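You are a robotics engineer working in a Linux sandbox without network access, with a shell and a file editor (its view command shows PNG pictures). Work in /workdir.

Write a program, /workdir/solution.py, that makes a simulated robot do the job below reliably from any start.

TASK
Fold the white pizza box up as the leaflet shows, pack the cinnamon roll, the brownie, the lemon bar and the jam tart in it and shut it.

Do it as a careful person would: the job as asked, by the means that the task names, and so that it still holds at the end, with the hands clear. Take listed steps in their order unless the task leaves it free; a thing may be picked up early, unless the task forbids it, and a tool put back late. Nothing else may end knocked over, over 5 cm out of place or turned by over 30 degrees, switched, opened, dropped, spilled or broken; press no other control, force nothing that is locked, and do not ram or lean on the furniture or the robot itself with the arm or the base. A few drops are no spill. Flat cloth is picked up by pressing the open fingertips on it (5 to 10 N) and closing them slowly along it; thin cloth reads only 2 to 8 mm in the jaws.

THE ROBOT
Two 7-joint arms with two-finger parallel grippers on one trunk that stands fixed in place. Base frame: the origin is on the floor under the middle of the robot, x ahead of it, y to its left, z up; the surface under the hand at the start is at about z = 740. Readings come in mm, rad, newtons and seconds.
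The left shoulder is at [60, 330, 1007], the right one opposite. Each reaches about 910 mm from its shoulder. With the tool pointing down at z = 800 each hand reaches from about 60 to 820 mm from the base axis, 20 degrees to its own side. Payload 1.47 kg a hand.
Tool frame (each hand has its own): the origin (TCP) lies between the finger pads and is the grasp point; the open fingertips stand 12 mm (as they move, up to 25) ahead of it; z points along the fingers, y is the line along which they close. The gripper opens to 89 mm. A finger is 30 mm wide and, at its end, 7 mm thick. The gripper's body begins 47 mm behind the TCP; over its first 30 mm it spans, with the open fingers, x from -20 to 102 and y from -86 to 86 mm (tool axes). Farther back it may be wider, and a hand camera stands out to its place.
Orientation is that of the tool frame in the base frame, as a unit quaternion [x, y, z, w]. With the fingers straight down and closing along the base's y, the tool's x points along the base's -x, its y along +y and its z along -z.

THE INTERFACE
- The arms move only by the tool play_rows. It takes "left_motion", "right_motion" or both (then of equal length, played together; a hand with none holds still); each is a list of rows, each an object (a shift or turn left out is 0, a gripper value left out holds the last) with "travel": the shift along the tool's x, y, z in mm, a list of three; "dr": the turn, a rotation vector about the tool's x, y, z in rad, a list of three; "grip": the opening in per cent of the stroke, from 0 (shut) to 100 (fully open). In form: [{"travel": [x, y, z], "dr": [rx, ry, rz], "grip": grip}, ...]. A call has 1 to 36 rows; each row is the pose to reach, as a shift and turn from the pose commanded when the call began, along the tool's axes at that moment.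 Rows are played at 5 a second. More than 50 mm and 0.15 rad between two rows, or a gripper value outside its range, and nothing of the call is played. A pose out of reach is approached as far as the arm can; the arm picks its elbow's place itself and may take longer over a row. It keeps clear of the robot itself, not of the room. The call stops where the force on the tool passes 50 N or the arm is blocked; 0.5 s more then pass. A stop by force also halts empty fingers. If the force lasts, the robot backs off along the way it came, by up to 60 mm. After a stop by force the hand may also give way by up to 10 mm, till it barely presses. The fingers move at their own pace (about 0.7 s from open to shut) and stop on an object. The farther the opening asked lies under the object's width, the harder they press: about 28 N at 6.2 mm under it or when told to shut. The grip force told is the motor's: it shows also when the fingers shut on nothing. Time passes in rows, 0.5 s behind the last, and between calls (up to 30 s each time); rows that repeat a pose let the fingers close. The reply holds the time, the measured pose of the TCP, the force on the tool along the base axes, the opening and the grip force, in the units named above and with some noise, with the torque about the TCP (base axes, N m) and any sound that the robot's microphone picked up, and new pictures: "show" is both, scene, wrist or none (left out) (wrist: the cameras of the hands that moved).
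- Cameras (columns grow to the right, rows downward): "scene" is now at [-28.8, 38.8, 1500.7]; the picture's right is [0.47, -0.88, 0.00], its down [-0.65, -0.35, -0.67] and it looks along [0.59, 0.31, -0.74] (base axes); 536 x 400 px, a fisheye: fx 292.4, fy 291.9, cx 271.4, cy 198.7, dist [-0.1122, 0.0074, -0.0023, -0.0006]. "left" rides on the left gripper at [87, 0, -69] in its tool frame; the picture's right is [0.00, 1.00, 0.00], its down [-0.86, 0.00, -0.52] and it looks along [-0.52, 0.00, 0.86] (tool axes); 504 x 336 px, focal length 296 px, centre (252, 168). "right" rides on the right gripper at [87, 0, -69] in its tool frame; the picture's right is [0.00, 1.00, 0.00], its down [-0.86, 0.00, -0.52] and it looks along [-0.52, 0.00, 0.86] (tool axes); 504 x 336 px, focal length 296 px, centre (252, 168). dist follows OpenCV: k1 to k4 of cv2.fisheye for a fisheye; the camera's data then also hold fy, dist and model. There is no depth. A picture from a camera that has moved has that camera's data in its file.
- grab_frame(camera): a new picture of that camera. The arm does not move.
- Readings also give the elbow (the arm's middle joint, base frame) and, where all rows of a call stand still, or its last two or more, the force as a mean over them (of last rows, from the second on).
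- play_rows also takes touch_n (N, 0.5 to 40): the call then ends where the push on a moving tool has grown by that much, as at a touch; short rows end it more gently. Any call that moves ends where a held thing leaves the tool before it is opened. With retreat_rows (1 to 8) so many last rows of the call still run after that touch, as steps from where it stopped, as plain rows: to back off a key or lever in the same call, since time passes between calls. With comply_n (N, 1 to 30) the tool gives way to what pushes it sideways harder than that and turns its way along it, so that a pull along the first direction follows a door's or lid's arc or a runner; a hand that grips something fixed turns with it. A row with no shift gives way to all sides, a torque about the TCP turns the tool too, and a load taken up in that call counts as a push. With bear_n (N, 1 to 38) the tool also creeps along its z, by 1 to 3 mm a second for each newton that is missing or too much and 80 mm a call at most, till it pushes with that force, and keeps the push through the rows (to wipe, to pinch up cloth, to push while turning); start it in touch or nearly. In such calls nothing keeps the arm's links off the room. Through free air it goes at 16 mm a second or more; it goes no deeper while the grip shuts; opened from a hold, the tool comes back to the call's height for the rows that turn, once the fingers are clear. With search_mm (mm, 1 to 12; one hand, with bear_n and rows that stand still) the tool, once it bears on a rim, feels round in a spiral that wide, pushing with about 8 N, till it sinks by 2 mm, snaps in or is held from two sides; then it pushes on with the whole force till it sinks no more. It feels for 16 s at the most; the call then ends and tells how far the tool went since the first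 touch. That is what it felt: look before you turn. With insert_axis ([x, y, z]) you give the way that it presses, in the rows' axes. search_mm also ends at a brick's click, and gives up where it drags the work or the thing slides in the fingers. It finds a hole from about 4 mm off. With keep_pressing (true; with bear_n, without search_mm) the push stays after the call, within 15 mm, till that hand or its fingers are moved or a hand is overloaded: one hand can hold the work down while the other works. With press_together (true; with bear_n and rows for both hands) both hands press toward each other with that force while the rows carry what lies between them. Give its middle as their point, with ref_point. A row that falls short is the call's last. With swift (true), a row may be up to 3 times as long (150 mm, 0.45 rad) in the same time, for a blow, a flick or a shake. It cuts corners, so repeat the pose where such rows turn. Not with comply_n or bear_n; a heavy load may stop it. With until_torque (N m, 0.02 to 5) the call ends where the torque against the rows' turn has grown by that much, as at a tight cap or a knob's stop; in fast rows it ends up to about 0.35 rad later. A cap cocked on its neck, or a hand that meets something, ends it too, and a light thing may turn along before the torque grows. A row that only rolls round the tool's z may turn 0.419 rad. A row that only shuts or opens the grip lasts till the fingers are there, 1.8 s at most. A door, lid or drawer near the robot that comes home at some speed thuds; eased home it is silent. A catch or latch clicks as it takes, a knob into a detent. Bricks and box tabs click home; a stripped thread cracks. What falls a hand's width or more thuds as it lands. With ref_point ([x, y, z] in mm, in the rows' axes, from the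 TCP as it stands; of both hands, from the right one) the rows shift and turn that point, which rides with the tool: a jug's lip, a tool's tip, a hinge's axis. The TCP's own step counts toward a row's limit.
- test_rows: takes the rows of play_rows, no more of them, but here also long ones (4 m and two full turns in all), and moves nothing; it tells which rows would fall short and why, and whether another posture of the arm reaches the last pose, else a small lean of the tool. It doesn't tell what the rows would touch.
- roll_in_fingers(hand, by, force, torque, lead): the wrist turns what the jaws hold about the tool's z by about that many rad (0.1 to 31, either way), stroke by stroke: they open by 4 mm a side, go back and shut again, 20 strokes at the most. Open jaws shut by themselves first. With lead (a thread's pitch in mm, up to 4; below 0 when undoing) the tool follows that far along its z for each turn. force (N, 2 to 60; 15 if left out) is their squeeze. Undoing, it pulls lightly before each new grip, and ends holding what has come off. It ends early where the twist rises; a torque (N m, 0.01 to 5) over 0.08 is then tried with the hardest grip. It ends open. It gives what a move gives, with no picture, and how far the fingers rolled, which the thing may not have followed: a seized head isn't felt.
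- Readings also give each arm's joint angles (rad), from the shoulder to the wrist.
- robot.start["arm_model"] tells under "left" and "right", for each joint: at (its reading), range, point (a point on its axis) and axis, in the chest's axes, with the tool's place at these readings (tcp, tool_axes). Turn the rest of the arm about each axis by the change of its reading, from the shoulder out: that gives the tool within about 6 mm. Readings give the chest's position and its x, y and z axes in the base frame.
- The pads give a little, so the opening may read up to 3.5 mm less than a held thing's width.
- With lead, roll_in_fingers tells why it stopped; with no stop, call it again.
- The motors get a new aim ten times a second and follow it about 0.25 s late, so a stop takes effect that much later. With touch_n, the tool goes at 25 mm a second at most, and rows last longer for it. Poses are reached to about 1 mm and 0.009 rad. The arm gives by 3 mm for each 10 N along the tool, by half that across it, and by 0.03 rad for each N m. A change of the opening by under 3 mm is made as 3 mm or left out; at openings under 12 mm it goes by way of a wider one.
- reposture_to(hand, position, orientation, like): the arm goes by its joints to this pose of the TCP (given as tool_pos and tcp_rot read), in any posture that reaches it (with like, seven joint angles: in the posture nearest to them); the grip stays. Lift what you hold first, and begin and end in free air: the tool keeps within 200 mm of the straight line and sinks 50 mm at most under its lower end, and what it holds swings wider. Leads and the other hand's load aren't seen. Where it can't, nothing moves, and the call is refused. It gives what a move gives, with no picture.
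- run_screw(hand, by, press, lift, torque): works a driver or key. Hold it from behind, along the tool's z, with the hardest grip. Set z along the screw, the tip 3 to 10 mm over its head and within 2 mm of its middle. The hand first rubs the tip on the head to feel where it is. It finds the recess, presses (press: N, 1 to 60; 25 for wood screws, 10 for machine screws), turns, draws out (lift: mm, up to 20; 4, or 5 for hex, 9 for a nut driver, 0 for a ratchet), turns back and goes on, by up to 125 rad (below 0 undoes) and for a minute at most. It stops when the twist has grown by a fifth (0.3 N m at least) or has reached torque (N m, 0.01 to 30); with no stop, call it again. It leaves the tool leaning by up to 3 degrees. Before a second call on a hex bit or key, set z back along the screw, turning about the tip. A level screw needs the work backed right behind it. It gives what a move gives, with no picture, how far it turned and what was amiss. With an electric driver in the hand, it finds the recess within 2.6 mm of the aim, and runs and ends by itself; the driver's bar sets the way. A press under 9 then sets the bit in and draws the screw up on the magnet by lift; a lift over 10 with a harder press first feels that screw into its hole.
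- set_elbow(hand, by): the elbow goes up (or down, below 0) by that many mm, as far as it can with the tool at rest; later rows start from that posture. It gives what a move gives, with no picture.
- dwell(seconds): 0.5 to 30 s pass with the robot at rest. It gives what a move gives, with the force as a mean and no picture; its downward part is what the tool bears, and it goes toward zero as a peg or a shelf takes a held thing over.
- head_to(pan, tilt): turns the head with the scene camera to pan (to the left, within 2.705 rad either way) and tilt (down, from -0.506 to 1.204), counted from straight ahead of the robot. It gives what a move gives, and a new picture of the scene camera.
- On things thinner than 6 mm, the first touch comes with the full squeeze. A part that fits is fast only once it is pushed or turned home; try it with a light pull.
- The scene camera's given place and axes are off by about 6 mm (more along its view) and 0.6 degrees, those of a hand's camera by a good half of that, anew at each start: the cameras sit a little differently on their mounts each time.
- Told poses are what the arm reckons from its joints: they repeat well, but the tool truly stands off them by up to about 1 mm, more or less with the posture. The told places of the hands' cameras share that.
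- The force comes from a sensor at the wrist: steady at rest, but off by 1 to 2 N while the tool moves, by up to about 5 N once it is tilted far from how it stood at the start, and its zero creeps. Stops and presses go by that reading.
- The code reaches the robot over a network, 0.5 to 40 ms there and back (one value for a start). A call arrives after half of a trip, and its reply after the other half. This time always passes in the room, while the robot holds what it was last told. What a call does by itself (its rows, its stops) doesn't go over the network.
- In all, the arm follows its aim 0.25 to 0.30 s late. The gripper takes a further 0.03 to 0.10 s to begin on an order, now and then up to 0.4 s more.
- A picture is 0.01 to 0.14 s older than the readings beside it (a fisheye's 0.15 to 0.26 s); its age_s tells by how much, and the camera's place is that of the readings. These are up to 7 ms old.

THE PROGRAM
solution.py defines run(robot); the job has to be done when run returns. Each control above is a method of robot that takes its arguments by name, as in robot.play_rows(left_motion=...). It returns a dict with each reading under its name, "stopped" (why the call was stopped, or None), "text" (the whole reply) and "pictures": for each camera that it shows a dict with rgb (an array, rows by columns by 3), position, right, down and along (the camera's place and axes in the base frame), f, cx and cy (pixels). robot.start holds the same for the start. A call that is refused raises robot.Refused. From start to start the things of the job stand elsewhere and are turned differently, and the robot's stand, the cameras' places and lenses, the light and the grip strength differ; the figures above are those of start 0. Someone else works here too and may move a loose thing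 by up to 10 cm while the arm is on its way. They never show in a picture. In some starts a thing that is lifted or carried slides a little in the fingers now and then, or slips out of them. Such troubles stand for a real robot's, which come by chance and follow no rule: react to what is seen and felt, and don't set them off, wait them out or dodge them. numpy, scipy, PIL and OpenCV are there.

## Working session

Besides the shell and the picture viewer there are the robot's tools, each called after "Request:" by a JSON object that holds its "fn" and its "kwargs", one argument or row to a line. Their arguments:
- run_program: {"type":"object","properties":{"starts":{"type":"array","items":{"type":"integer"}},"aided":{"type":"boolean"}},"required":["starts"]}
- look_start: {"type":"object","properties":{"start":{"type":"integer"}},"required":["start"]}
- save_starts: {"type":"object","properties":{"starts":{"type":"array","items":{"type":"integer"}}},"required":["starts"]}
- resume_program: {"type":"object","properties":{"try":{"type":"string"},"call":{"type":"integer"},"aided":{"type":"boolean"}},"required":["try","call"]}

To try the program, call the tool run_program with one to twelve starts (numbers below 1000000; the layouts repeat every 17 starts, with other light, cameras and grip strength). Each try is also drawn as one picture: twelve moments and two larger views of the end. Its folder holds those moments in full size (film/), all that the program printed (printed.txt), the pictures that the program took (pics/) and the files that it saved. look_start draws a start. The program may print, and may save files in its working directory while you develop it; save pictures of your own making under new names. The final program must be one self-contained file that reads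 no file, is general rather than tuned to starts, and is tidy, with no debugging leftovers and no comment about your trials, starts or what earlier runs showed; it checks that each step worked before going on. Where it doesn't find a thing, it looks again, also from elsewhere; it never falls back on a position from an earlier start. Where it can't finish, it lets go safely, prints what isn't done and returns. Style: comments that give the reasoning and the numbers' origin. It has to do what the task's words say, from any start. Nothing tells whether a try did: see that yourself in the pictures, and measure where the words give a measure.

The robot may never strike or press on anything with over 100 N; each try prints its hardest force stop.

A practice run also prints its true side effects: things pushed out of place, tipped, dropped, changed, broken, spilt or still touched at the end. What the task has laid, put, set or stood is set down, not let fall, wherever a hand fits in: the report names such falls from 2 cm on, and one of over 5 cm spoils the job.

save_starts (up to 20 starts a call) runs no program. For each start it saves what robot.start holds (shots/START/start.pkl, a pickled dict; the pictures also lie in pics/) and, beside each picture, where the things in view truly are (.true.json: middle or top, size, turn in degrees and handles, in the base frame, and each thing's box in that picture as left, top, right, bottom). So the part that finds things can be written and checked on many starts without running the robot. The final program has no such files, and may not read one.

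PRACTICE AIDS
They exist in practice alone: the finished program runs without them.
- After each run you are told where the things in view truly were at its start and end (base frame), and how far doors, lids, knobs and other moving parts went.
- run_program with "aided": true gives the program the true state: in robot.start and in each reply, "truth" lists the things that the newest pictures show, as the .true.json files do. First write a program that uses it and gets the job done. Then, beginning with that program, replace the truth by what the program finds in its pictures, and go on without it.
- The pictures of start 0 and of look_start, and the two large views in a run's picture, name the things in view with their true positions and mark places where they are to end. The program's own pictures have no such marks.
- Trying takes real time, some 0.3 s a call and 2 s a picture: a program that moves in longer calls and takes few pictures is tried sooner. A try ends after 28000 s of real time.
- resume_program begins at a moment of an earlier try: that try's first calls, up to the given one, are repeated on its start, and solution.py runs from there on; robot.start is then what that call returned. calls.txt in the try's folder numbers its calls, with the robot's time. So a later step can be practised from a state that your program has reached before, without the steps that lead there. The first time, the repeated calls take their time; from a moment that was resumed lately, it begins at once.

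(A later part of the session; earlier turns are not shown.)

```bash
cd /workdir && cat parts/50_fold.py parts/40_bench.py
```

```text
# ---------------------------------------------------------------- folding

def lid_point(wall, lid, s, n):
    """(v, z) of the point s mm along the lid and n mm off its inner side, with back wall and lid at these angles."""
    return (86.6 + 46.7 * cosd(wall) + s * cosd(wall + lid) - n * sind(wall + lid),
            1.3 + 46.7 * sind(wall) + s * sind(wall + lid) + n * cosd(wall + lid))


class Folding(Bench):
    """The leaflet's folds. A crease that is held for 7 s keeps about 0.6 of its angle, so each is folded too far."""

    # crease (u, v, way out), panel's length, folding hand with its spin and sideways lean, angles (wanted, least);
    # the holder's spot, lean and brace
    FLAPS = {"near side": ((-81.4, -10, 180), 47.5, RIGHT, -90, 14, (92, 80), (40, 15), (20, 20), (-1.25, 0)),
             "far side": ((81.4, 10, 0), 47.5, LEFT, 270, 14, (93, 80), (-25, -15), (-8, -28), (1, 0)),
             "near wing": ((-76.5, 218, 180), 39.5, LEFT, 90, -14, (92, 85), (5, 178), (2, -29), (-1.8, 0.2)),
             "far wing": ((76.5, 225, 0), 39.5, LEFT, 270, 14, (92, 85), (-15, 180), (-8, -28), (1, 0)),
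             "flap": ((0, 297, 90), 39, LEFT, 90, 0, (75, 60), (0, 180), (0, -28), (0, 1))}

    @staticmethod
    def pad(crease, spin):
        """Poses of the outer finger's pad, x mm out from a crease and z mm up, with the fingers apart."""
        side = -0.5 * np.sign(sind(spin))
        return lambda x, z, lean, y=0, roll=0, width=36: crease.pose((x, y, z), spin, width, (lean, roll), side * width)

    def lift_edge(self, hand, crease, spin, length):
        """No finger gets under flat card. So a pad presses against the panel's edge and takes it up by friction.
        The crease gives at about 15 degrees; from 35 the edge sinks back to a height that lets the finger under.
        Gives the crease where it was felt to lie."""
        H, out, pad = self.hands, crease.axes[:, 0], self.pad(crease, spin)
        for _ in range(3):
            H.move(hand, [pad(length + 9, 25, 6), pad(length + 7, 2, 6)], 150)
            H.move(hand, [pad(length + 7, 1, 6)] * 4 + [pad(length + 2, 1, 6)], 15, push=(4, -UP))
            reach = (H.tip(hand) - H.arm[hand].points[0]) * (1, 1, 0)
            H.bear(hand, 12, -out - UP * (0.1 + 0.2 * out @ reach / np.linalg.norm(reach)), 1.2)
            x, y, z = crease.local(H.tip(hand, -18 * np.sign(sind(spin))))
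            if abs(x - length) > 8:
                raise Trouble("the finger misses the card's edge")
            # A pull along the edge uses up friction, so it is eased off; and the pad loses the edge in a brisk start.
            y += 0.35 * H.force(hand) @ crease.axes[:, 1]
            angles = [*np.arange(1.5, 21, 1.5), *np.linspace(21, 36, 8), 36, 36, 36, 36]
            H.move(hand, [pad(x + length * (cosd(a) - 1), z + length * sind(a), 6, y) for a in angles], push=(12, -out - 0.3 * UP))
            held = H.force(hand) @ out > 2
            H.move(hand, [H.pose(hand, out * 25)], 80)
            if held:
                return crease.sub(x - length + 1.3, 0, 0)  # pad and arm give by 1.3 mm under this push
        raise Trouble("the card's edge slips off the finger")

    def fold_flap(self, name):
        H, box = self.hands, self.box
        where, length, hand, spin, roll, (wanted, least), *holding = self.FLAPS[name]
        over = wanted / 0.6

        def act():
            nonlocal over
            if box.angle[name] > 45:
                over = min(over + (wanted - box.angle[name]) / 0.6, 165)
            self.hold(RIGHT if hand == LEFT else LEFT, *holding,
                      box.frame.sub(*where).pose((length + 10, 60 * np.sign(roll), 120), spin, 36, (6, 0)),
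                      190 if hand == RIGHT else 180)
            crease = box.frame.sub(*where)
            if box.angle[name] < 20:
                crease = self.lift_edge(hand, crease, spin, length)
            pad, r = self.pad(crease, spin), 0.76 * length
            at = lambda a, r, lean=20, roll=0, width=36: pad(r * cosd(a) + 1.3 * sind(a), 1.3 + r * sind(a) - 1.3 * cosd(a),
                                                             lean, 0, roll, width)
            H.move(hand, [pad(length + 7, 22, 8), pad(length + 5, 3.5, 14)], 80)
            H.move(hand, [pad(length - 3, 3.5, 17), at(15, length - 6)], 25)
            # toward the end the hand leans away from the holder, and the inner finger draws in
            H.move(hand, [at(30, length - 8), at(45, r + 2), at(65, r)]
                   + [at(85 + (over - 85) * k / 4, r, 19 - k, roll * (k + 1) / 5, 33.6 - 2.4 * k) for k in range(5)], 50)
            H.wait(7)
            box.angle[name] = wanted
            if name.endswith("side"):  # its ears have pressed on the flat walls and stay bent outward
                box.angle.update({name.replace("side", ear): -9.0 for ear in ("front ear", "back ear")})
            H.move(hand, [at(min(125, over - 10), r, 20, roll * 0.7, 24), at(90, r, 20, roll * 0.7, 30),
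                          pad(15, length + 12, 15, 0, roll * 0.7), pad(30, length + 50, 6, roll * 1.4, roll * 0.35)], 100)

        def done():
            self.locate(30 if abs(where[1]) < 50 else 170, [name])
            return box.angle[name] >= least

        self.insist("Folding the " + name, act, done)

    def fold_ears(self, end):
        """Shut fingers sweep each ear of the front or back end round its upright crease, into the tray."""
        H, box = self.hands, self.box
        sv, hand, holder = (1, LEFT, RIGHT) if end == "back" else (-1, RIGHT, LEFT)
        ears = {"%s %s ear" % (side, end): su for side, su in (("far", 1), ("near", -1))[::sv]}
        at = lambda su, inward, past, z=20: box.frame.pose((su * (87 - inward), sv * (83.3 + past), z), 180, 0, (0, sv * 12))
        # the back ears are to spring against their wall; the front ones have to stay square, or the rising wall lifts them
        sweep = [(-12, 50), (9, 42), (22, 26), (34, 10), (39, -8), (36, -20)] + [(32, -26)] * (end == "front")

        def act():
            self.hold(holder, (0, -52 * sv), (0, -15 * sv), (0, min(sv, 0)), at(sv, -32, 52, 110))
            for name, su in ears.items():
                if box.angle[name] < 50:
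                    H.move(hand, [at(su, -55, 52, 80), at(su, -55, 52)])
                    H.move(hand, [at(su, *p) for p in sweep], 70)
                    H.wait(2.5)
                    box.angle[name] = 80
                    H.move(hand, [at(su, 45, -5), at(su, 45, 5, 85)], 150)

        def done():
            self.locate(60 * sv, ears)
            return all(box.angle[name] >= 50 for name in ears)

        self.insist("Folding the %s ears" % end, act, done)

    def pinch_card(self, hand, above, pose):
        """Come down astride a standing panel and take it between the fingers."""
        H = self.hands
        H.move(hand, [above])
        if H.move(hand, [pose], touch_n=5):
            raise Trouble("the %s hand comes down on the card" % hand)
        H.grip(hand, 0, 5)
        if not 1.5 < H.opening(hand) < 6:
            raise Trouble("the %s hand has no card between its fingers" % hand)

    def crease_front(self):
        """Lifted by its far edge, the front wall might give at any of its three creases. So it is held
        down, and the tray is tipped up by a side instead; set down again, the tray leaves the wall aslant."""
        H, box = self.hands, self.box

        def side(a, width, n=22):
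            slant = 90 - box.angle["far side"]
            place, axes, _ = box.frame.pose((81.4 + n * sind(slant), 40, n * cosd(slant)), 270, width, (slant, 24))
            hinge, tip = box.frame.world((0, -86.6, CARD / 2)), turn(box.frame.axes[:, 0], a)
            return hinge + tip @ (place - hinge), tip @ axes, width

        def act():
            self.hold(RIGHT, (0, -128), (0, -24), (0, 0), side(0, 30, 120), 190)
            self.pinch_card(LEFT, side(0, 30, 65), side(0, 30))
            H.move(LEFT, [side(a, 0) for a in range(7, 50, 7)], 80)
            H.wait(3)
            box.angle["front wall"] = 20.0
            # held down any longer, the wall would be bent flat again
            H.move(LEFT, [side(a, 0) for a in (42, 35, 27)], 80)
            back = -self.braced.pop(RIGHT)
            H.move(RIGHT, [H.pose(RIGHT, back + 8 * UP), H.pose(RIGHT, box.frame.axes @ (0, -85, 70))], 150)
            H.move(LEFT, [side(a, 0) for a in (20, 13, 6, 1)], 80)
            H.grip(LEFT, 30, 3)
            H.move(LEFT, [side(0, 30, 80)])

        def done():
            self.locate(0, ["front wall"])
            return box.angle["front wall"] > 9

        self.insist("Creasing the front wall", act, done)

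    def lock_front(self):
        """Raise the front wall, roll its upper half over the ears, and press its tabs into the floor's slots."""
        H, box = self.hands, self.box
        panels = ("front wall", "wall top", "inner wall")

        def act():
            self.hold(LEFT, (0, 55), (0, 15), (0, -1), box.frame.pose((0, -190, 120), 180, 0, (0, -6)))
            self.square_sides()
            crease = box.frame.sub(0, -86.6, -90)
            self.roll_over(crease)
            box.angle.update(dict.fromkeys(panels, 90.0))
            self.lock_tabs(crease)

        def done():
            self.locate(0, panels[:1])
            return H.clicks >= clicks + 2 and box.angle["front wall"] > 83

        clicks = H.clicks
        self.insist("Locking the front wall", act, done)
        box.locked = {*panels, "near side", "far side", "near front ear", "far front ear"}
        box.angle.update(dict.fromkeys(box.locked, 89.5))

    def square_sides(self):
        """Sides that lean out hold their ears too high for the wall to go over. Pushed upright, they stay so."""
        H, box = self.hands, self.box
        for su, name in ((1, "far side"), (-1, "near side")):
            # the finger's edge, 15 mm from its middle, comes against the card
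            at = lambda out, z: box.frame.pose((su * (81.4 + CARD / 2 + 15 + out), -50, z), 180, 0, (0, -12))
            H.move(RIGHT, [at(25, 100), at(25, 36)])
            H.move(RIGHT, [at(8, 36), at(-2, 36), at(-2, 36)], 50)
            H.move(RIGHT, [at(20, 36), at(20, 100)])
            box.angle[name] = 87.0

    def roll_over(self, crease):
        H = self.hands
        # the pad of the finger inside the tray, s mm in from the crease
        inner = lambda s, z, width=0, lean=0: crease.pose((-s, 0, z), -90, width, (lean, 0), -width / 2)
        H.move(RIGHT, [inner(-120, 100, 0, 10), inner(-120, 60, 0, 14), inner(-118, 8, 0, 20)])
        # shut fingers push the wall upright against the ears, then bend its upper half over them
        H.move(RIGHT, [inner(-r * cosd(a), r * sind(a), 0, lean) for a, r, lean in
                       ((5, 100, 20), (15, 88, 20), (30, 80, 20), (48, 76, 16), (65, 76, 12), (81, 80, 8), (96, 86, 8))], 70)
        H.move(RIGHT, [inner(24, 83, 0, 8), inner(34, 74, 0, 8), inner(31, 66, 0, 5), inner(33, 55)], 40)
        # the outer finger goes back over the wall and keeps it upright while the inner one takes the card down
        H.move(RIGHT, [inner(32, 54, 4), inner(32, 53, 40)], 15)
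        H.move(RIGHT, [inner(36, 42, 42), inner(38, 28, 44), inner(36, 18, 41), inner(30, 9, 35, -3), inner(24, 6, 29, -5)], 30)
        self.pinch(crease, 18, ((-5, 8, 7), (0, 7, 8), (5, 5, 9), (10, 4, 10), (5, 3, 10), (0, 3, 10)))
        H.move(RIGHT, [inner(16, 10, 26)])

    def pinch(self, crease, width, rocking):
        """Squeeze the double wall at its foot and rock it, so that the tabs scrape along to their slots."""
        poses = [(*crease.pose((-s, 0, z), -90, width, (lean, 0))[:2], 0) for lean, s, z in rocking]
        self.hands.move(RIGHT, poses[:1] * 5 + [pose for pose in poses[1:] for _ in range(2)], 30)

    def lock_tabs(self, crease):
        H = self.hands
        at = lambda s, z, width: crease.pose((-s, 0, z), -90, width)
        clicks = H.clicks
        for _ in range(3):
            H.move(RIGHT, [at(3, 7, 26)], 80)
            self.pinch(crease, 12, ((0, 3, 7), (0, 0, 7), (-4, 1, 7), (-8, 2, 6), (0, 3, 7)))
            H.move(RIGHT, [at(3, 7, 26)] * 2 + [at(3, 75, 26), at(4, 75, 0), at(4, 75, 0), at(4, 55, 0)])
            for newtons in (8, 20):
                H.bear(RIGHT, newtons, -UP, 1.4)
            H.move(RIGHT, [at(4, 75, 0), at(3, 75, 26), at(3, 75, 26)])
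            if H.clicks >= clicks + 2:
                return

    def raise_lid(self):
        """The right hand holds the tray by its side, the left takes the lid up by a wing. Let go, the lid sinks back half way."""
        H, box = self.hands, self.box
        side = lambda z: box.frame.pose((-81.4, -42, z), 90, 24, (0, -26))
        wing = lambda a, width, n=19: box.frame.pose((76, *lid_point(a, 0, 80, n)), 90, width, (0, 52 - a))

        def act():
            for hand, pose in ((LEFT, wing(0, 26, 110)), (RIGHT, side(110))):
                H.swing(hand, pose)
                H.grip(hand, pose[2], 1)
            self.pinch_card(RIGHT, side(65), side(20))
            self.pinch_card(LEFT, wing(0, 26, 60), wing(0, 26))
            H.move(LEFT, [wing(a, 0) for a in range(12, 97, 12)], 100)
            H.wait(7)
            box.angle.update({"back wall": 39.0, "lid": 9.0})
            H.move(LEFT, [wing(a, 0) for a in (84, 72, 62, 54)], 100)
            H.grip(LEFT, 26, 2)
            H.move(LEFT, [wing(54, 26, 70), H.pose(LEFT, 120 * UP)])

        def done():
            self.locate(30, ["back wall"])
            return box.angle["back wall"] > 22

        self.insist("Raising the lid", act, done)

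    def choose_place(self, wish, extra):
        """Room is needed for the card, for a finger at the points `extra`, and higher up for the hand beyond the far side."""
        outline = self.box.footprint()
        high = [(175, v) for v in range(-140, 340, 20)] + [(u, 380) for u in (-60, 0, 60, 120)]
        self.place = self.table.best_place(wish, np.vstack([outline, extra]), np.array(high))

    def fold(self):
        self.survey()
        # there the tray lies midway in the reach of both hands
        self.choose_place((430, 180), [(-20, -210), (20, -210)])
        self.bring()
        self.calibrate()
        self.fold_flap("near side")
        self.fold_flap("far side")
        self.fold_ears("back")
        self.fold_ears("front")
        self.crease_front()
        self.lock_front()
        # the right hand has to reach the tray's far corner with its fingers straight down
        if np.linalg.norm((self.place.world((35, 40, 0)) - self.hands.arm[RIGHT].points[0])[:2]) > 690:
            self.choose_place((430, 135), [(-90, -105), (0, -105), (90, -105)])
        for name in ("near wing", "far wing", "flap"):
            self.fold_flap(name)
        self.raise_lid()
        self.place = None  # from here on no panel lies flat to slide it by


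# ---------------------------------------------------------------- looking, holding and shifting

class Bench:
    """What all steps share: finding the box, keeping it in reach, holding it down, and trying again."""

    PARK = {LEFT: (330, 560, 270), RIGHT: (330, -400, 270)}  # here the arms leave the table in view

    def __init__(self, robot):
        self.hands, self.box, self.table = Hands(robot), Box(), None
        self.mount = {camera: np.zeros(6) for camera in ("scene", LEFT, RIGHT)}
        self.braced = {}
        self.place = None  # where the box is to lie for the work in hand

    def view(self, camera):
        self.hands.wait(0.5)  # a picture is older than its readings, so it is taken at rest
        picture = self.hands.call("grab_frame", camera=camera)["pictures"][camera]
        return View(picture, self.hands.balls(), self.mount[camera])

    def look(self, hand, at, height, spin=180, tilts=(20, 10, 0, -10)):
        """A picture from above a point of the table. Tilted by 31 degrees, a hand's camera would look straight down."""
        H = self.hands
        for tilt in tilts:
            axes = turn(UP, spin) @ DOWN @ turn((0, 1, 0), tilt)
            pose = vec(*at[:2], TABLE + height) - axes @ CAMERA, axes, STROKE
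            if H.arm[hand].posture(pose) is not None:
                break
        H.swing(hand, pose)
        H.grip(hand, STROKE, 1)
        return self.view(hand)

    def park(self, hand):
        pose = ROOM.pose(self.PARK[hand], 180, STROKE)
        if np.linalg.norm(self.hands.pose(hand)[0] - pose[0]) > 10:
            self.hands.swing(hand, pose)

    def let_go(self, hand):
        """Let go of whatever the hand holds or presses, and rise straight clear of it."""
        H = self.hands
        if hand in self.braced:
            back = -self.braced.pop(hand)
            H.move(hand, [H.pose(hand, back * 0.5 + 5 * UP), H.pose(hand, back + 12 * UP)])
        elif H.opening(hand) > H.asked[hand] + 1.5:
            H.grip(hand, min(H.opening(hand) + 12, STROKE))
        rise = TABLE + 110 - H.tip(hand)[2]
        if rise > 5:
            H.move(hand, [H.pose(hand, rise * UP)], 150)

    def withdraw(self):
        """Both hands come clear, the holder last; the right arm makes room for the left one's camera."""
        for hand in sorted((RIGHT, LEFT), key=lambda h: h in self.braced):
            self.let_go(hand)
        self.park(RIGHT)

    def survey(self):
        """Find the box anew, and the bare table round it, with the scene camera."""
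        H, box = self.hands, self.box
        for hand in (RIGHT, LEFT):
            self.park(hand)
        for pan, tilt in ((0.25, 1.0), (0.55, 0.9), (-0.1, 0.9)):
            H.call("head_to", pan=pan, tilt=tilt)
            scene = self.view("scene")
            box.search(scene)
            box.fit([scene], reaches=(6, 3, 3))
            close = self.look(LEFT, box.frame.world((0, 60, 0)) + (30, 0, 0), 330)
            box.fit([close])
            if box.fit([scene, close], [self.mount["scene"], self.mount[LEFT].copy()], (8, 4, 3, 3)) > 0.6:
                self.table = Table(scene, box)
                return
            self.park(LEFT)
        raise Trouble("the box is not to be seen")

    def locate(self, v=40, gauge=()):
        """Measure the box's place, and the named creases, from above the point v of its middle line."""
        box = self.box
        for last in (False, True):
            expected = dict(box.angle)
            view = self.look(LEFT, box.frame.world((0, v, 0)) + (30, 0, 0), 390 if box.angle["back wall"] else 330)
            share = box.fit([view])
            if gauge:
                box.angle.update(expected)
                for name in gauge:
                    box.gauge(view, name)
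                share = box.fit([view], reaches=(8, 3, 3))
            if share > 0.6:
                return
            box.angle.update(expected)
            if not last:
                self.survey()
        raise Trouble("the box does not look as it should")

    def calibrate(self):
        """The hands' cameras sit some mm off their told places. Pictures of the flat blank with the
        hands spun three ways tell those errors from the blank's own place."""
        box = self.box
        for _ in range(3):
            views, mounts = [], []
            for hand, stands in ((LEFT, ((20, 220, 260, 180), (20, -70, 260, 180), (0, 20, 220, 90), (0, 100, 220, 270))),
                                 (RIGHT, ((20, 60, 260, 180), (20, -130, 260, 180), (0, -30, 220, 270), (0, -90, 220, 90)))):
                for u, v, height, spin in stands:
                    views.append(self.look(hand, box.frame.world((u, v, 0)), height, spin))
                    mounts.append(self.mount[hand])
                self.park(hand)
            if box.fit(views, mounts) > 0.8:
                return
            for hand in (LEFT, RIGHT):
                self.mount[hand][:] = 0
            self.survey()
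        raise Trouble("the cameras do not agree on the blank")

    def slide(self):
        """Both hands press on flat panels and take the box toward its place, as far as one such hold serves.
        A single hand would do for a shift, but its fingertips slip in a turn."""
        H, box = self.hands, self.box
        middle = vec(0, 60, 0)  # the blank's centre of weight
        ends = [vec(*frame.world(middle)[:2], frame.yaw) for frame in (box.frame, self.place)]
        way = self.table.way(*ends, box.footprint() - middle[:2])
        # slowly: an arm that sets off fast dips into the table
        steps = [way[0]] + [p for a, b in zip(way, way[1:])
                            for p in np.linspace(a, b, int((np.abs(b - a) / (4, 4, 1.2)).max()) + 2)[1:]]
        frames = [Frame(x, y, TABLE, yaw).sub(*-middle[:2], 0) for x, y, yaw in steps]
        tracks = np.array([frame.world(box.flat_spots()) for frame in frames]).swapaxes(0, 1)

        def merit(pair):
            # both hands over the table, in reach with the fingers down, and on their own sides of each other
            left, right = pair
            good = (left[:, 1] - right[:, 1] > 150) & (np.linalg.norm(left - right, axis=1) > 195)
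            for hand, track in zip((LEFT, RIGHT), pair):
                reach = np.linalg.norm((track - H.arm[hand].points[0])[:, :2], axis=1)
                good &= (track[:, 0] > self.table.edge + 20) & (reach < 690) & (reach > 230) & (self.table.room(track, True) > 70)
            return np.cumprod(good).sum(), np.linalg.norm(left[0] - right[0])

        pair = max(((left, right) for left in tracks for right in tracks), key=merit)
        count = merit(pair)[0]
        if count < 3:
            raise Trouble("there is no hold for both hands")
        paths = {}
        for hand, track in zip((LEFT, RIGHT), pair):
            at = lambda point, z: ROOM.pose((*point[:2], z), 180)
            H.swing(hand, at(track[0], 130))
            H.move(hand, [at(track[0], 100), at(track[0], 60)])
            self.touch_down(hand, at(track[0], -3))
            # the arms trail their aim by some 8 mm under this drag
            last = track[count - 1] - track[count - 2]
            beyond = [track[count - 1] + more * last / (np.linalg.norm(last) + 0.5) for more in (4, 8)]
            paths[hand] = [at(p, CARD) for p in [*track[1:count], *beyond]]
        H.move_both({hand: [H.pose(hand)] * 8 for hand in paths}, push=(14, -UP))
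        H.aim = {hand: ROOM.pose((*track[0, :2], CARD), 180) for hand, track in zip((LEFT, RIGHT), pair)}
        H.move_both(paths, push=(14, -UP))
        box.frame = frames[count - 1]
        H.move_both({hand: [H.pose(hand, 110 * UP)] for hand in paths})

    def lies_right(self, shift, degrees):
        """Whether the box lies this near to its place, and all on the table."""
        box = self.box
        front = box.frame.world(np.pad(box.footprint(), ((0, 0), (0, 1))))[:, 0].min()
        return (np.abs(box.frame.origin - self.place.origin).max() < shift and abs(wrap(box.frame.yaw)) < degrees
                and front > self.table.edge + 8)

    def bring(self):
        """Bring the box to its place, unless it lies there within what the hands can spare."""
        if self.place is None or self.lies_right(22, 8):
            return
        for count in range(8):
            try:
                self.slide()
            except Trouble as trouble:
                print("Sliding the box:", trouble)
            self.withdraw()
            if self.mount[LEFT].any():
                self.locate()
            else:
                self.survey()
            if self.lies_right(min(10 + 3 * count, 22), min(4 + count, 8)):
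                return
        raise Trouble("the box does not slide to its place")

    def touch_down(self, hand, pose):
        touched = self.hands.move(hand, [pose], touch_n=4)
        if not touched or self.hands.tip(hand)[2] > TABLE + 15:
            raise Trouble("the %s hand does not find the card under it" % hand)

    def hold(self, holder, spot, lean, brace, other_pose, spin=180):
        """One hand pins the box to the table while the other comes to `other_pose` and checks where the box lies."""
        H, box = self.hands, self.box
        above = lambda z: box.frame.pose((*spot, z), spin, 0, lean)
        for hand in (LEFT, RIGHT):
            pose = above(110) if hand == holder else other_pose
            H.swing(hand, pose, -0.7 if hand == holder == RIGHT else -0.3)  # that elbow out, clear of the left arm
            H.grip(hand, pose[2], 1)
        H.move(holder, [above(60)])
        self.touch_down(holder, above(-3))
        # A pressing arm gives outward and the folding hand pushes the card, so the holder is drawn the other way.
        inward = (H.arm[holder].points[0] - H.tip(holder)) * (1, 1, 0)
        shift = self.braced[holder] = 5.5 * (inward / np.linalg.norm(inward) + box.frame.axes @ vec(*brace, 0))
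        H.move(holder, [H.pose(holder, shift * min(k / 5, 1)) for k in range(9)], push=(25, -UP), keep_pressing=True)
        before = box.frame
        share = box.fit([self.view(LEFT if holder == RIGHT else RIGHT)], reaches=(10, 4, 3), doubt=3)
        # from so near, much of the outline is hidden or in shade
        if share < 0.2 or np.linalg.norm(box.frame.origin - before.origin) > 10:
            raise Trouble("the box has moved")

    def insist(self, what, act, done, tries=4):
        """Act and check, till the check holds."""
        for _ in range(tries):
            self.bring()
            try:
                act()
            except Trouble as trouble:
                print("%s: %s" % (what, trouble))
            self.withdraw()
            if done():
                return
        raise Trouble("%s did not work out" % what)
```

```bash
cd /workdir && cat parts/60_pack.py parts/70_shut.py parts/90_run.py parts/37_pastry.py parts/35_room.py
```

```text
# ---------------------------------------------------------------- packing

class Packing(Folding):
    """The right hand takes each pastry to a corner of the tray."""

    # Place (u, v) and spin of the hand. The square ones go to the back, where the lid leaves room for a
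    # finger; in front the fingers stand on the diagonal, clear of both walls.
    SLOTS = {"cinnamon roll": (33, -33, -135), "brownie": (33, 36, 0), "lemon bar": (-33, 36, 0), "jam tart": (-33, -33, -45)}
    STANDS = ((600, -170), (420, -170), (560, 150), (380, 150), (520, -430))  # from these the camera covers the arm's reach
    LOW, HIGH = 10, 70  # fingertips over the table: just clear of the tin's rim, and with a pastry clear of the walls

    def __init__(self, robot):
        super().__init__(robot)
        self.pastries = pastries()

    def seek(self, pastry):
        """Find the pastry, first where it was last seen, and note the others that are in view."""
        last = [(pastry.frame.origin, 250)] if pastry.frame else []
        for stand, height in last + [(stand, 380) for stand in self.STANDS]:
            view = self.look(RIGHT, stand, height)
            if pastry in [p for p in self.pastries if p.find(view, stand, 0.7 * height)]:
                return
        raise Trouble("the %s is not to be seen" % pastry.name)

    def plan_carry(self, pastry, width):
        """The hand's places (x, y, spin) from pastry to slot, with most room for the fingers and for the camera."""
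        box, (u, v, slot_spin) = self.box, self.SLOTS[pastry.name]
        card = box.edges(box.frame, box.angle, UP)[0]
        around = np.vstack([p.outline() for p in self.pastries if p is not pastry and p.frame] + [card[card[:, 2] > TABLE + 20]])
        spins = pastry.frame.yaw + vec(*pastry.facets) if pastry.facets else np.arange(0, 360, 10)
        plans = []
        for first in -(-spins % 360):
            x, y, z = np.abs(Frame(*pastry.frame.origin, first).local(around)).T
            # a finger is 30 mm wide; it is 10 mm thick beside a pastry and 17 mm at the height of a wall
            thick = np.where(z > 20, 17, 10)
            gap = np.hypot(np.maximum(x - 15, 0), np.maximum(np.abs(y - (width + thick) / 2) - thick / 2, 0)).min()
            for last in box.frame.yaw + slot_spin + vec(0, -180):
                way = np.linspace((*pastry.frame.origin[:2], first), (*box.frame.world((u, v, 0))[:2], last), 6)
                camera = way[:, :2] - 102 * np.stack([cosd(way[:, 2]), sind(way[:, 2])], 1)
                ends = [self.hands.arm[RIGHT].posture(ROOM.pose((*end[:2], self.LOW), end[2])) for end in way[[0, -1]]]
                if gap > 0 and min(first, last) > -290 and all(end is not None for end in ends):
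                    plans.append((min(gap, 10) + min(self.table.room(camera, True).min(), 20) - abs(first - last) / 90, way))
        if not plans:
            raise Trouble("there is no room to grip the %s" % pastry.name)
        return max(plans, key=lambda plan: plan[0])[1]

    def grip_softly(self, pastry):
        """Under 1.5 N a pastry stays behind, and from 7 N it keeps a dent. The fingers take no small
        steps and overshoot in long ones, so each try starts from 5.5 mm wider."""
        H = self.hands
        place, axes, wide = H.pose(RIGHT)
        pose = lambda width: (place + axes[:, 2] * (finger_reach(wide) - finger_reach(width)), axes, width)
        for step in range(3, 8):
            width = pastry.size[0] - pastry.give * step / 3
            H.move(RIGHT, [pose(width + 5.5)] * 2 + [pose(width)] * 5)
            if H.squeeze(RIGHT) > 2:
                return width
        raise Trouble("the fingers find nothing between them")

    def carry(self, pastry):
        H = self.hands
        at = lambda place, z, width: ROOM.pose((*place[:2], z), place[2], width)
        self.seek(pastry)
        wide = pastry.size[0] + 10
        way = self.plan_carry(pastry, wide)
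        H.swing(RIGHT, at(way[0], 130, wide))
        H.move(RIGHT, [at(way[0], 110, wide), at(way[0], 50, wide)])
        # a last look, since it may have been moved meanwhile
        if not pastry.find(self.view(RIGHT), way[0], 14, 0.5) or np.linalg.norm(pastry.frame.origin[:2] - way[0, :2]) > 7:
            raise Trouble("it is no longer where it was")
        H.move(RIGHT, [at(way[0], self.LOW, wide)], 20, touch_n=3)
        if H.tip(RIGHT)[2] > TABLE + self.LOW + 4:
            raise Trouble("a finger comes down on something")
        width = self.grip_softly(pastry)
        H.carrying = True
        # if something is in the way at its slot, it goes back to where it was
        for route in (way, way[::-1]):
            H.move(RIGHT, [at(route[0], self.HIGH, width)], 80)
            H.move(RIGHT, [at(place, self.HIGH, width) for place in route[1:]], 150)
            if H.squeeze(RIGHT) < 1.2:
                raise Trouble("it has slipped out of the fingers")
            H.move(RIGHT, [at(route[-1], self.LOW - 3, width)], 20, touch_n=3)
            height = H.tip(RIGHT)[2] - TABLE
            if height < self.LOW + 13:  # by that much it may have slid down in the fingers
                break
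        H.carrying = False
        H.move(RIGHT, [at(route[-1], height, pastry.size[0] + 5)] * 4)

    def in_tray(self):
        """The pastries that are seen at their slots."""
        box = self.box
        view = self.look(RIGHT, box.frame.world((0, 10, 0)), 300)
        if box.fit([view]) < 0.6:
            self.park(RIGHT)
            self.locate()
            self.park(LEFT)
            view = self.look(RIGHT, box.frame.world((0, 10, 0)), 300)
        return [p for p in self.pastries if p.find(view, box.frame.origin, 70)
                and np.abs(box.frame.local(p.frame.origin)[:2] - self.SLOTS[p.name][:2]).max() < 9]

    def pack(self):
        self.park(LEFT)
        tries, packed = dict.fromkeys(self.pastries, 5), []
        while len(packed) < len(self.pastries):
            missing = [p for p in self.pastries if p not in packed]
            pastry = next((p for p in missing if tries[p]), None)
            if pastry is None:
                raise Trouble("still outside the box: " + ", ".join(p.name for p in missing))
            tries[pastry] -= 1
            try:
                self.carry(pastry)
                packed.append(pastry)
            except Trouble as trouble:
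                print("Packing the %s: %s" % (pastry.name, trouble))
            self.hands.carrying = False
            self.let_go(RIGHT)
            packed = [p for p in self.in_tray() if p in packed]
        self.park(RIGHT)


# ---------------------------------------------------------------- shutting

class Job(Packing):

    def swing_lid_over(self):
        """The left hand's shut fingers push the lid up from behind and over; the right hand keeps the tray from sliding."""
        H, box = self.hands, self.box
        behind = lambda v, z, lean: box.frame.pose((0, v, z), 180, 0, (0, lean), 6)
        blade = lambda wall, lid, lean, s: behind(*lid_point(wall, lid, s, -CARD / 2), lean)
        stop = lambda v, z, lean: box.frame.pose((0, v, z), 180, 0, (0, lean))
        for hand, pose in ((LEFT, behind(340, 260, 30)), (RIGHT, stop(-130, 130, -25))):
            H.swing(hand, pose)
            H.grip(hand, 0, 4)
        H.move(RIGHT, [stop(-130, 70, -25), stop(-105, 42, -40), stop(-93, 38, -40)], 120)
        start = min(28, box.angle["back wall"] - 10)
        H.move(LEFT, [behind(335, 200, 35), blade(start, 0, 50, 205), blade(start + 2, 0, 50, 145)])
        H.move(LEFT, [blade(42, 8, 50, 142), blade(52, 14, 50, 130), blade(57, 18, 52, 100)], 80)
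        # sliding down toward the lid's crease, the finger stands the back wall up before that crease gives
        H.move(LEFT, [blade(62, 14, 55, 66), blade(75, 14, 50, 58), blade(90, 18, 42, 50), blade(92, 30, 32, 46),
                      blade(92, 42, 25, 44)], 30)
        H.move(LEFT, [blade(90, 55, 22, 52), blade(90, 66, 20, 68)], 20)

    def tuck_flap(self):
        """The left hand spreads over lid and back wall and lowers the lid, while the right one steers the flap in."""
        H, box = self.hands, self.box
        finger_on_lid = lambda v, z, lean, width: box.frame.pose((0, v, z), 180, width, (0, lean), width / 2)

        def span(ajar):
            # one fingertip on the lid, the other behind the back wall at a height of 36 mm
            v, z = lid_point(90, 90 - ajar, 78, -CARD / 2)
            return finger_on_lid(v, z, np.degrees(np.arctan2(z - 36, 88.2 - v)), np.hypot(z - 36, 88.2 - v))

        def flap(ajar, angle, deeper):
            # the finger's back on the flap, 24 mm from its crease
            v, z = lid_point(90, 90 - ajar, 163.7, 0)
            slope = angle - ajar
            point = (0, v - 24 * cosd(slope) - CARD / 2 * sind(slope) + deeper, z - 24 * sind(slope) + CARD / 2 * cosd(slope))
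            return box.frame.pose(point, 180, 0, (0, -25), -6)

        front = lambda v, z, lean=-20: box.frame.pose((0, v, z), 180, 0, (0, lean))
        spot = lid_point(90, 66, 70, -CARD / 2)
        H.move(LEFT, [finger_on_lid(*spot, 19, width) for width in (0, 40, 86)], 40)
        H.move(LEFT, [finger_on_lid(*spot, 32, 86), span(24)], 30)
        H.move(RIGHT, [front(-125, 60, -35), flap(24, 70, -22)], 80)
        H.move(RIGHT, [flap(24, 70, 0), flap(24, 85, 4), flap(24, 100, 5), flap(23, 114, 5)], 20)
        H.move_both({RIGHT: [flap(17, 112, 5)], LEFT: [span(17)]}, 20)
        H.move_both({RIGHT: [flap(11, 108, 5)], LEFT: [span(11)]}, 20)
        H.move_both({RIGHT: [flap(11, 108, -20)], LEFT: [span(9)]}, 20)
        H.move(RIGHT, [front(-95, 100), front(-62, 100)], 60)
        H.move_both({RIGHT: [front(-62, 50)], LEFT: [span(3)]}, 25)
        H.wait(8)
        H.move(RIGHT, [H.pose(RIGHT, box.frame.axes @ (0, -20, 80))], 40)
        H.move(LEFT, [H.pose(LEFT, box.frame.axes @ shift) for shift in ((0, 8, 6), (0, 30, 100))], 40)

    def shut(self):
        box = self.box

        def act():
            self.swing_lid_over()
            self.tuck_flap()

        def white(view, points):
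            return sample(view.white, view.project(box.frame.world(points))).mean() > 0

        def done():
            above = self.look(LEFT, box.frame.world((30, 30, 0)), 390)
            if not all(white(above, grid(u - 14, u + 15, v - 14, v + 15, 24, 2)) for u, v, _ in self.SLOTS.values()):
                # a pastry shows: a lid whose flap is not in springs half way back
                box.angle.update({"back wall": 48.0, "lid": 33.0, "flap": 60.0})
                self.locate(30, ["back wall", "lid"])
                return False
            box.angle.update({"back wall": 88.0, "lid": 92.0, "flap": 88.0})
            box.fit([above], rigid=True)
            # seen from the side, a lid that is 3 degrees ajar shows white over the far side's 50 mm
            aslant = self.look(LEFT, box.frame.world((-150, 0, 0)), 240, 0, (-12,))
            return white(aslant, grid(78, 79, -70, -40, 42, 4)) and not white(aslant, grid(78, 79, -70, -40, 57, 4))

        self.insist("Shutting the lid", act, done)


def run(robot):
    job = Job(robot)
    steps = [("fold the box", job.fold), ("pack the pastries", job.pack), ("shut the box", job.shut)]
    try:
        while steps:
            steps[0][1]()
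            steps.pop(0)
        print("The box is folded, packed and shut.")
    except Trouble as trouble:
        print("Stopped: %s. Not done: %s." % (trouble, ", ".join(name for name, _ in steps)))
    for hand in (RIGHT, LEFT):
        try:
            job.let_go(hand)
            job.park(hand)
        except Trouble as trouble:
            print("Taking the %s hand away: %s" % (hand, trouble))


# ---------------------------------------------------------------- the pastries

class Pastry:
    """A pastry is known by its top: `drawing(x, y)` is how that looks, out to `window` mm from its middle,
    in the mix `tint` of the picture's logarithms. Such a match is blind to exposure and colour cast."""

    def __init__(self, name, size, give, facets, tint, window, drawing):
        self.name, self.size, self.give, self.facets = name, size, give, facets
        self.tint, self.window, self.drawing = tint, window, drawing
        self.frame = None

    def find(self, view, around, span, least=0.65):
        """Look within `span` mm of a point; where the top is seen there, note its place and turn."""
        reach = span + self.window
        plane = grid(around[0] - reach, around[0] + reach, around[1] - reach, around[1] + reach, TIN + self.size[2], 1)
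        pixels = view.project(plane)
        cue = sample(np.log(view.rgb) @ np.float32(self.tint), pixels)
        x, y = np.mgrid[-self.window:self.window + 1, -self.window:self.window + 1]
        disc = np.hypot(x, y) <= self.window
        mean = lambda image, weight=1: cv2.matchTemplate(image, np.float32(disc * weight / disc.sum()), cv2.TM_CCORR)
        # the constant keeps faint grain from counting; a top that is partly hidden does not count either
        contrast = np.sqrt(np.abs(mean(cue * cue) - mean(cue) ** 2) + 0.07 ** 2)
        whole = mean(np.float32(sample(view.clear, pixels))) > 0.75
        best = 0.0
        for yaw in range(0, 360, 3) if np.ptp(self.drawing(x, y) - self.drawing(-y, x)) else [0]:
            drawn = ndimage.gaussian_filter(self.drawing(x * cosd(yaw) + y * sind(yaw), y * cosd(yaw) - x * sind(yaw)), 1)
            score = mean(cue, (drawn - drawn[disc].mean()) / drawn[disc].std()) / contrast * whole
            if score.max() > best:
                i, j = np.unravel_index(score.argmax(), score.shape)
                best, frame = score.max(), Frame(*plane[i + self.window, j + self.window, :2], TABLE, yaw)
        self.score = best
        if best > least:
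            self.frame = frame
        return best > least

    def outline(self):
        ring = np.array([(cosd(a), sind(a), 0) for a in range(0, 360, 9)])
        return self.frame.world((ring / np.abs(ring).max(1, keepdims=True) if self.facets else ring) * self.size / 2)


def pastries():
    """Sizes (x, y, height) and patterns as measured in pictures, the mm that each gives under 2.5 N,
    and for those with straight sides the hand's spins, from their own turn, that grip them."""
    almonds = ((-12.3, 11.6), (-11.3, -9.6), (1.8, 3.1), (9.9, -11.6), (13, 10.9))
    return [Pastry("cinnamon roll", vec(51, 51, 28), 6.5, (), (0, 0, 1), 20,
                   lambda x, y: np.cos(2 * np.pi * np.hypot(x, y) / 7.2 - np.arctan2(y, x))),
            Pastry("brownie", vec(46, 46, 23), 5, (0, 90, 180, 270), (0, 1, 0), 20,
                   lambda x, y: sum(1.0 * (np.hypot(x - a, y - b) < 4) for a, b in almonds)),
            Pastry("lemon bar", vec(42, 52, 22), 1.8, (90, 270), (-0.4, 1.2, -0.5), 36,
                   lambda x, y: 1.0 * (np.abs(x) < 20) * (np.abs(y) < 25)),
            Pastry("jam tart", vec(52, 52, 20), 6, (), (0.5, -1, 0.5), 25,
                   lambda x, y: 1.0 * (np.hypot(x, y) < 20))]


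# ---------------------------------------------------------------- room on the table

class Table:
    """Where the table is bare, from a picture of the scene camera, and ways to slide the box over it."""

    STEP = 5.0

    def __init__(self, view, box):
        self.plane = grid(0, 1000, -700, 1000, TABLE, self.STEP)
        pixels = view.project(self.plane)
        rgb, seen = sample(view.rgb, pixels) + 1e-3, sample(view.clear, pixels) > 0
        card = ndimage.binary_dilation(sample(box.silhouette(view, box.angle), pixels), iterations=3)
        redness = np.log(rgb[..., 0] / rgb[..., 1])
        around = ndimage.binary_dilation(card, iterations=8) & ~card & seen
        bare = redness > 0.55 * np.percentile(redness[around], 60)
        # the front edge is the first row that is mostly table, less the 12 mm that the board's front face adds
        x, y = self.plane[..., 0], self.plane[..., 1]
        counted = seen & ~card & (y > -250) & (y < 450)
        rows = (bare & counted).sum(1) > 0.7 * counted.sum(1)
        self.edge = x[ndimage.binary_opening(rows, np.ones(8)).argmax(), 0] + 12
        taken = ndimage.binary_opening(~bare & ~card & seen & (x > self.edge), np.ones((3, 3)))
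        taken = ndimage.binary_fill_holes(ndimage.binary_closing(taken, np.ones((5, 5))))
        self.free = ndimage.distance_transform_edt(~taken) * self.STEP
        # what hides over twice the tin's area (1100 cells) is taken to stand tall, as the leaflet does
        labels, _ = ndimage.label(taken)
        tall = taken & (np.bincount(labels.ravel()) > 2400)[labels]
        self.headroom = ndimage.distance_transform_edt(~tall) * self.STEP

    def room(self, points, high=False):
        """Distance from these points to the nearest thing on the table; with `high`, to the nearest tall one."""
        cells = (np.asarray(points)[..., :2] - self.plane[0, 0, :2]) / self.STEP
        return ndimage.map_coordinates(self.headroom if high else self.free, np.moveaxis(cells, -1, 0), order=1, mode="nearest")

    def best_place(self, wish, low, high):
        """The place nearest to `wish` with the box square to the robot, the points `low` (u, v) clear of
        everything and over the table, and the points `high` clear of tall things."""
        places = grid(wish[0] - 60, wish[0] + 120, wish[1] - 60, wish[1] + 300, TABLE, self.STEP).reshape(-1, 3)
        lack = lambda room: np.maximum(25 - room.min(1), 0)
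        cost = np.linalg.norm((places[:, :2] - wish) * (1.5, 1), axis=1)
        cost += 20 * lack(self.room(places[:, None, :2] + low)) + 20 * lack(self.room(places[:, None, :2] + high, True))
        cost += 20 * np.maximum(self.edge + 25 - places[:, 0] - low[:, 0].min(), 0)
        return Frame(*places[cost.argmin()], 0)

    def way(self, start, goal, outline):
        """Places (x, y, turn) for the point by which the box is slid: the shortest way of
        shift, turn and shift that keeps `outline`, given about that point, off the other things."""
        def trouble(way):
            steps = np.concatenate([np.linspace(a, b, 14) for a, b in zip(way, way[1:])])
            c, s = cosd(steps[:, 2:]), sind(steps[:, 2:])
            x, y = steps[:, :1] + c * outline[:, 0] - s * outline[:, 1], steps[:, 1:2] + s * outline[:, 0] + c * outline[:, 1]
            squeeze = np.maximum(20 - self.room(np.stack([x, y], -1)).min(1), 0)
            # the hand must press over the table, and the less of the card hangs over the edge the better
            return (40 * squeeze.max() + 10 * squeeze.mean() + 40 * max(self.edge + 70 - steps[:, 0].min(), 0)
                    + 0.5 * max(self.edge - x.min(), 0) + 0.2 * np.abs(np.diff(way, axis=0)).sum())

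        ways = []
        swing = wrap(goal[2] - start[2])
        for end in [start[2] + swing] + [start[2] + swing - 360 * np.sign(swing)] * int(abs(swing) > 120):
            ways.append(np.array([start, (*goal[:2], end)]))
            for x, y, _ in grid(self.edge + 75, 620, 50, 560, 0, 25).reshape(-1, 3):
                ways.append(np.array([start, (x, y, start[2]), (x, y, end), (*goal[:2], end)]))
        return min(ways, key=trouble)
```

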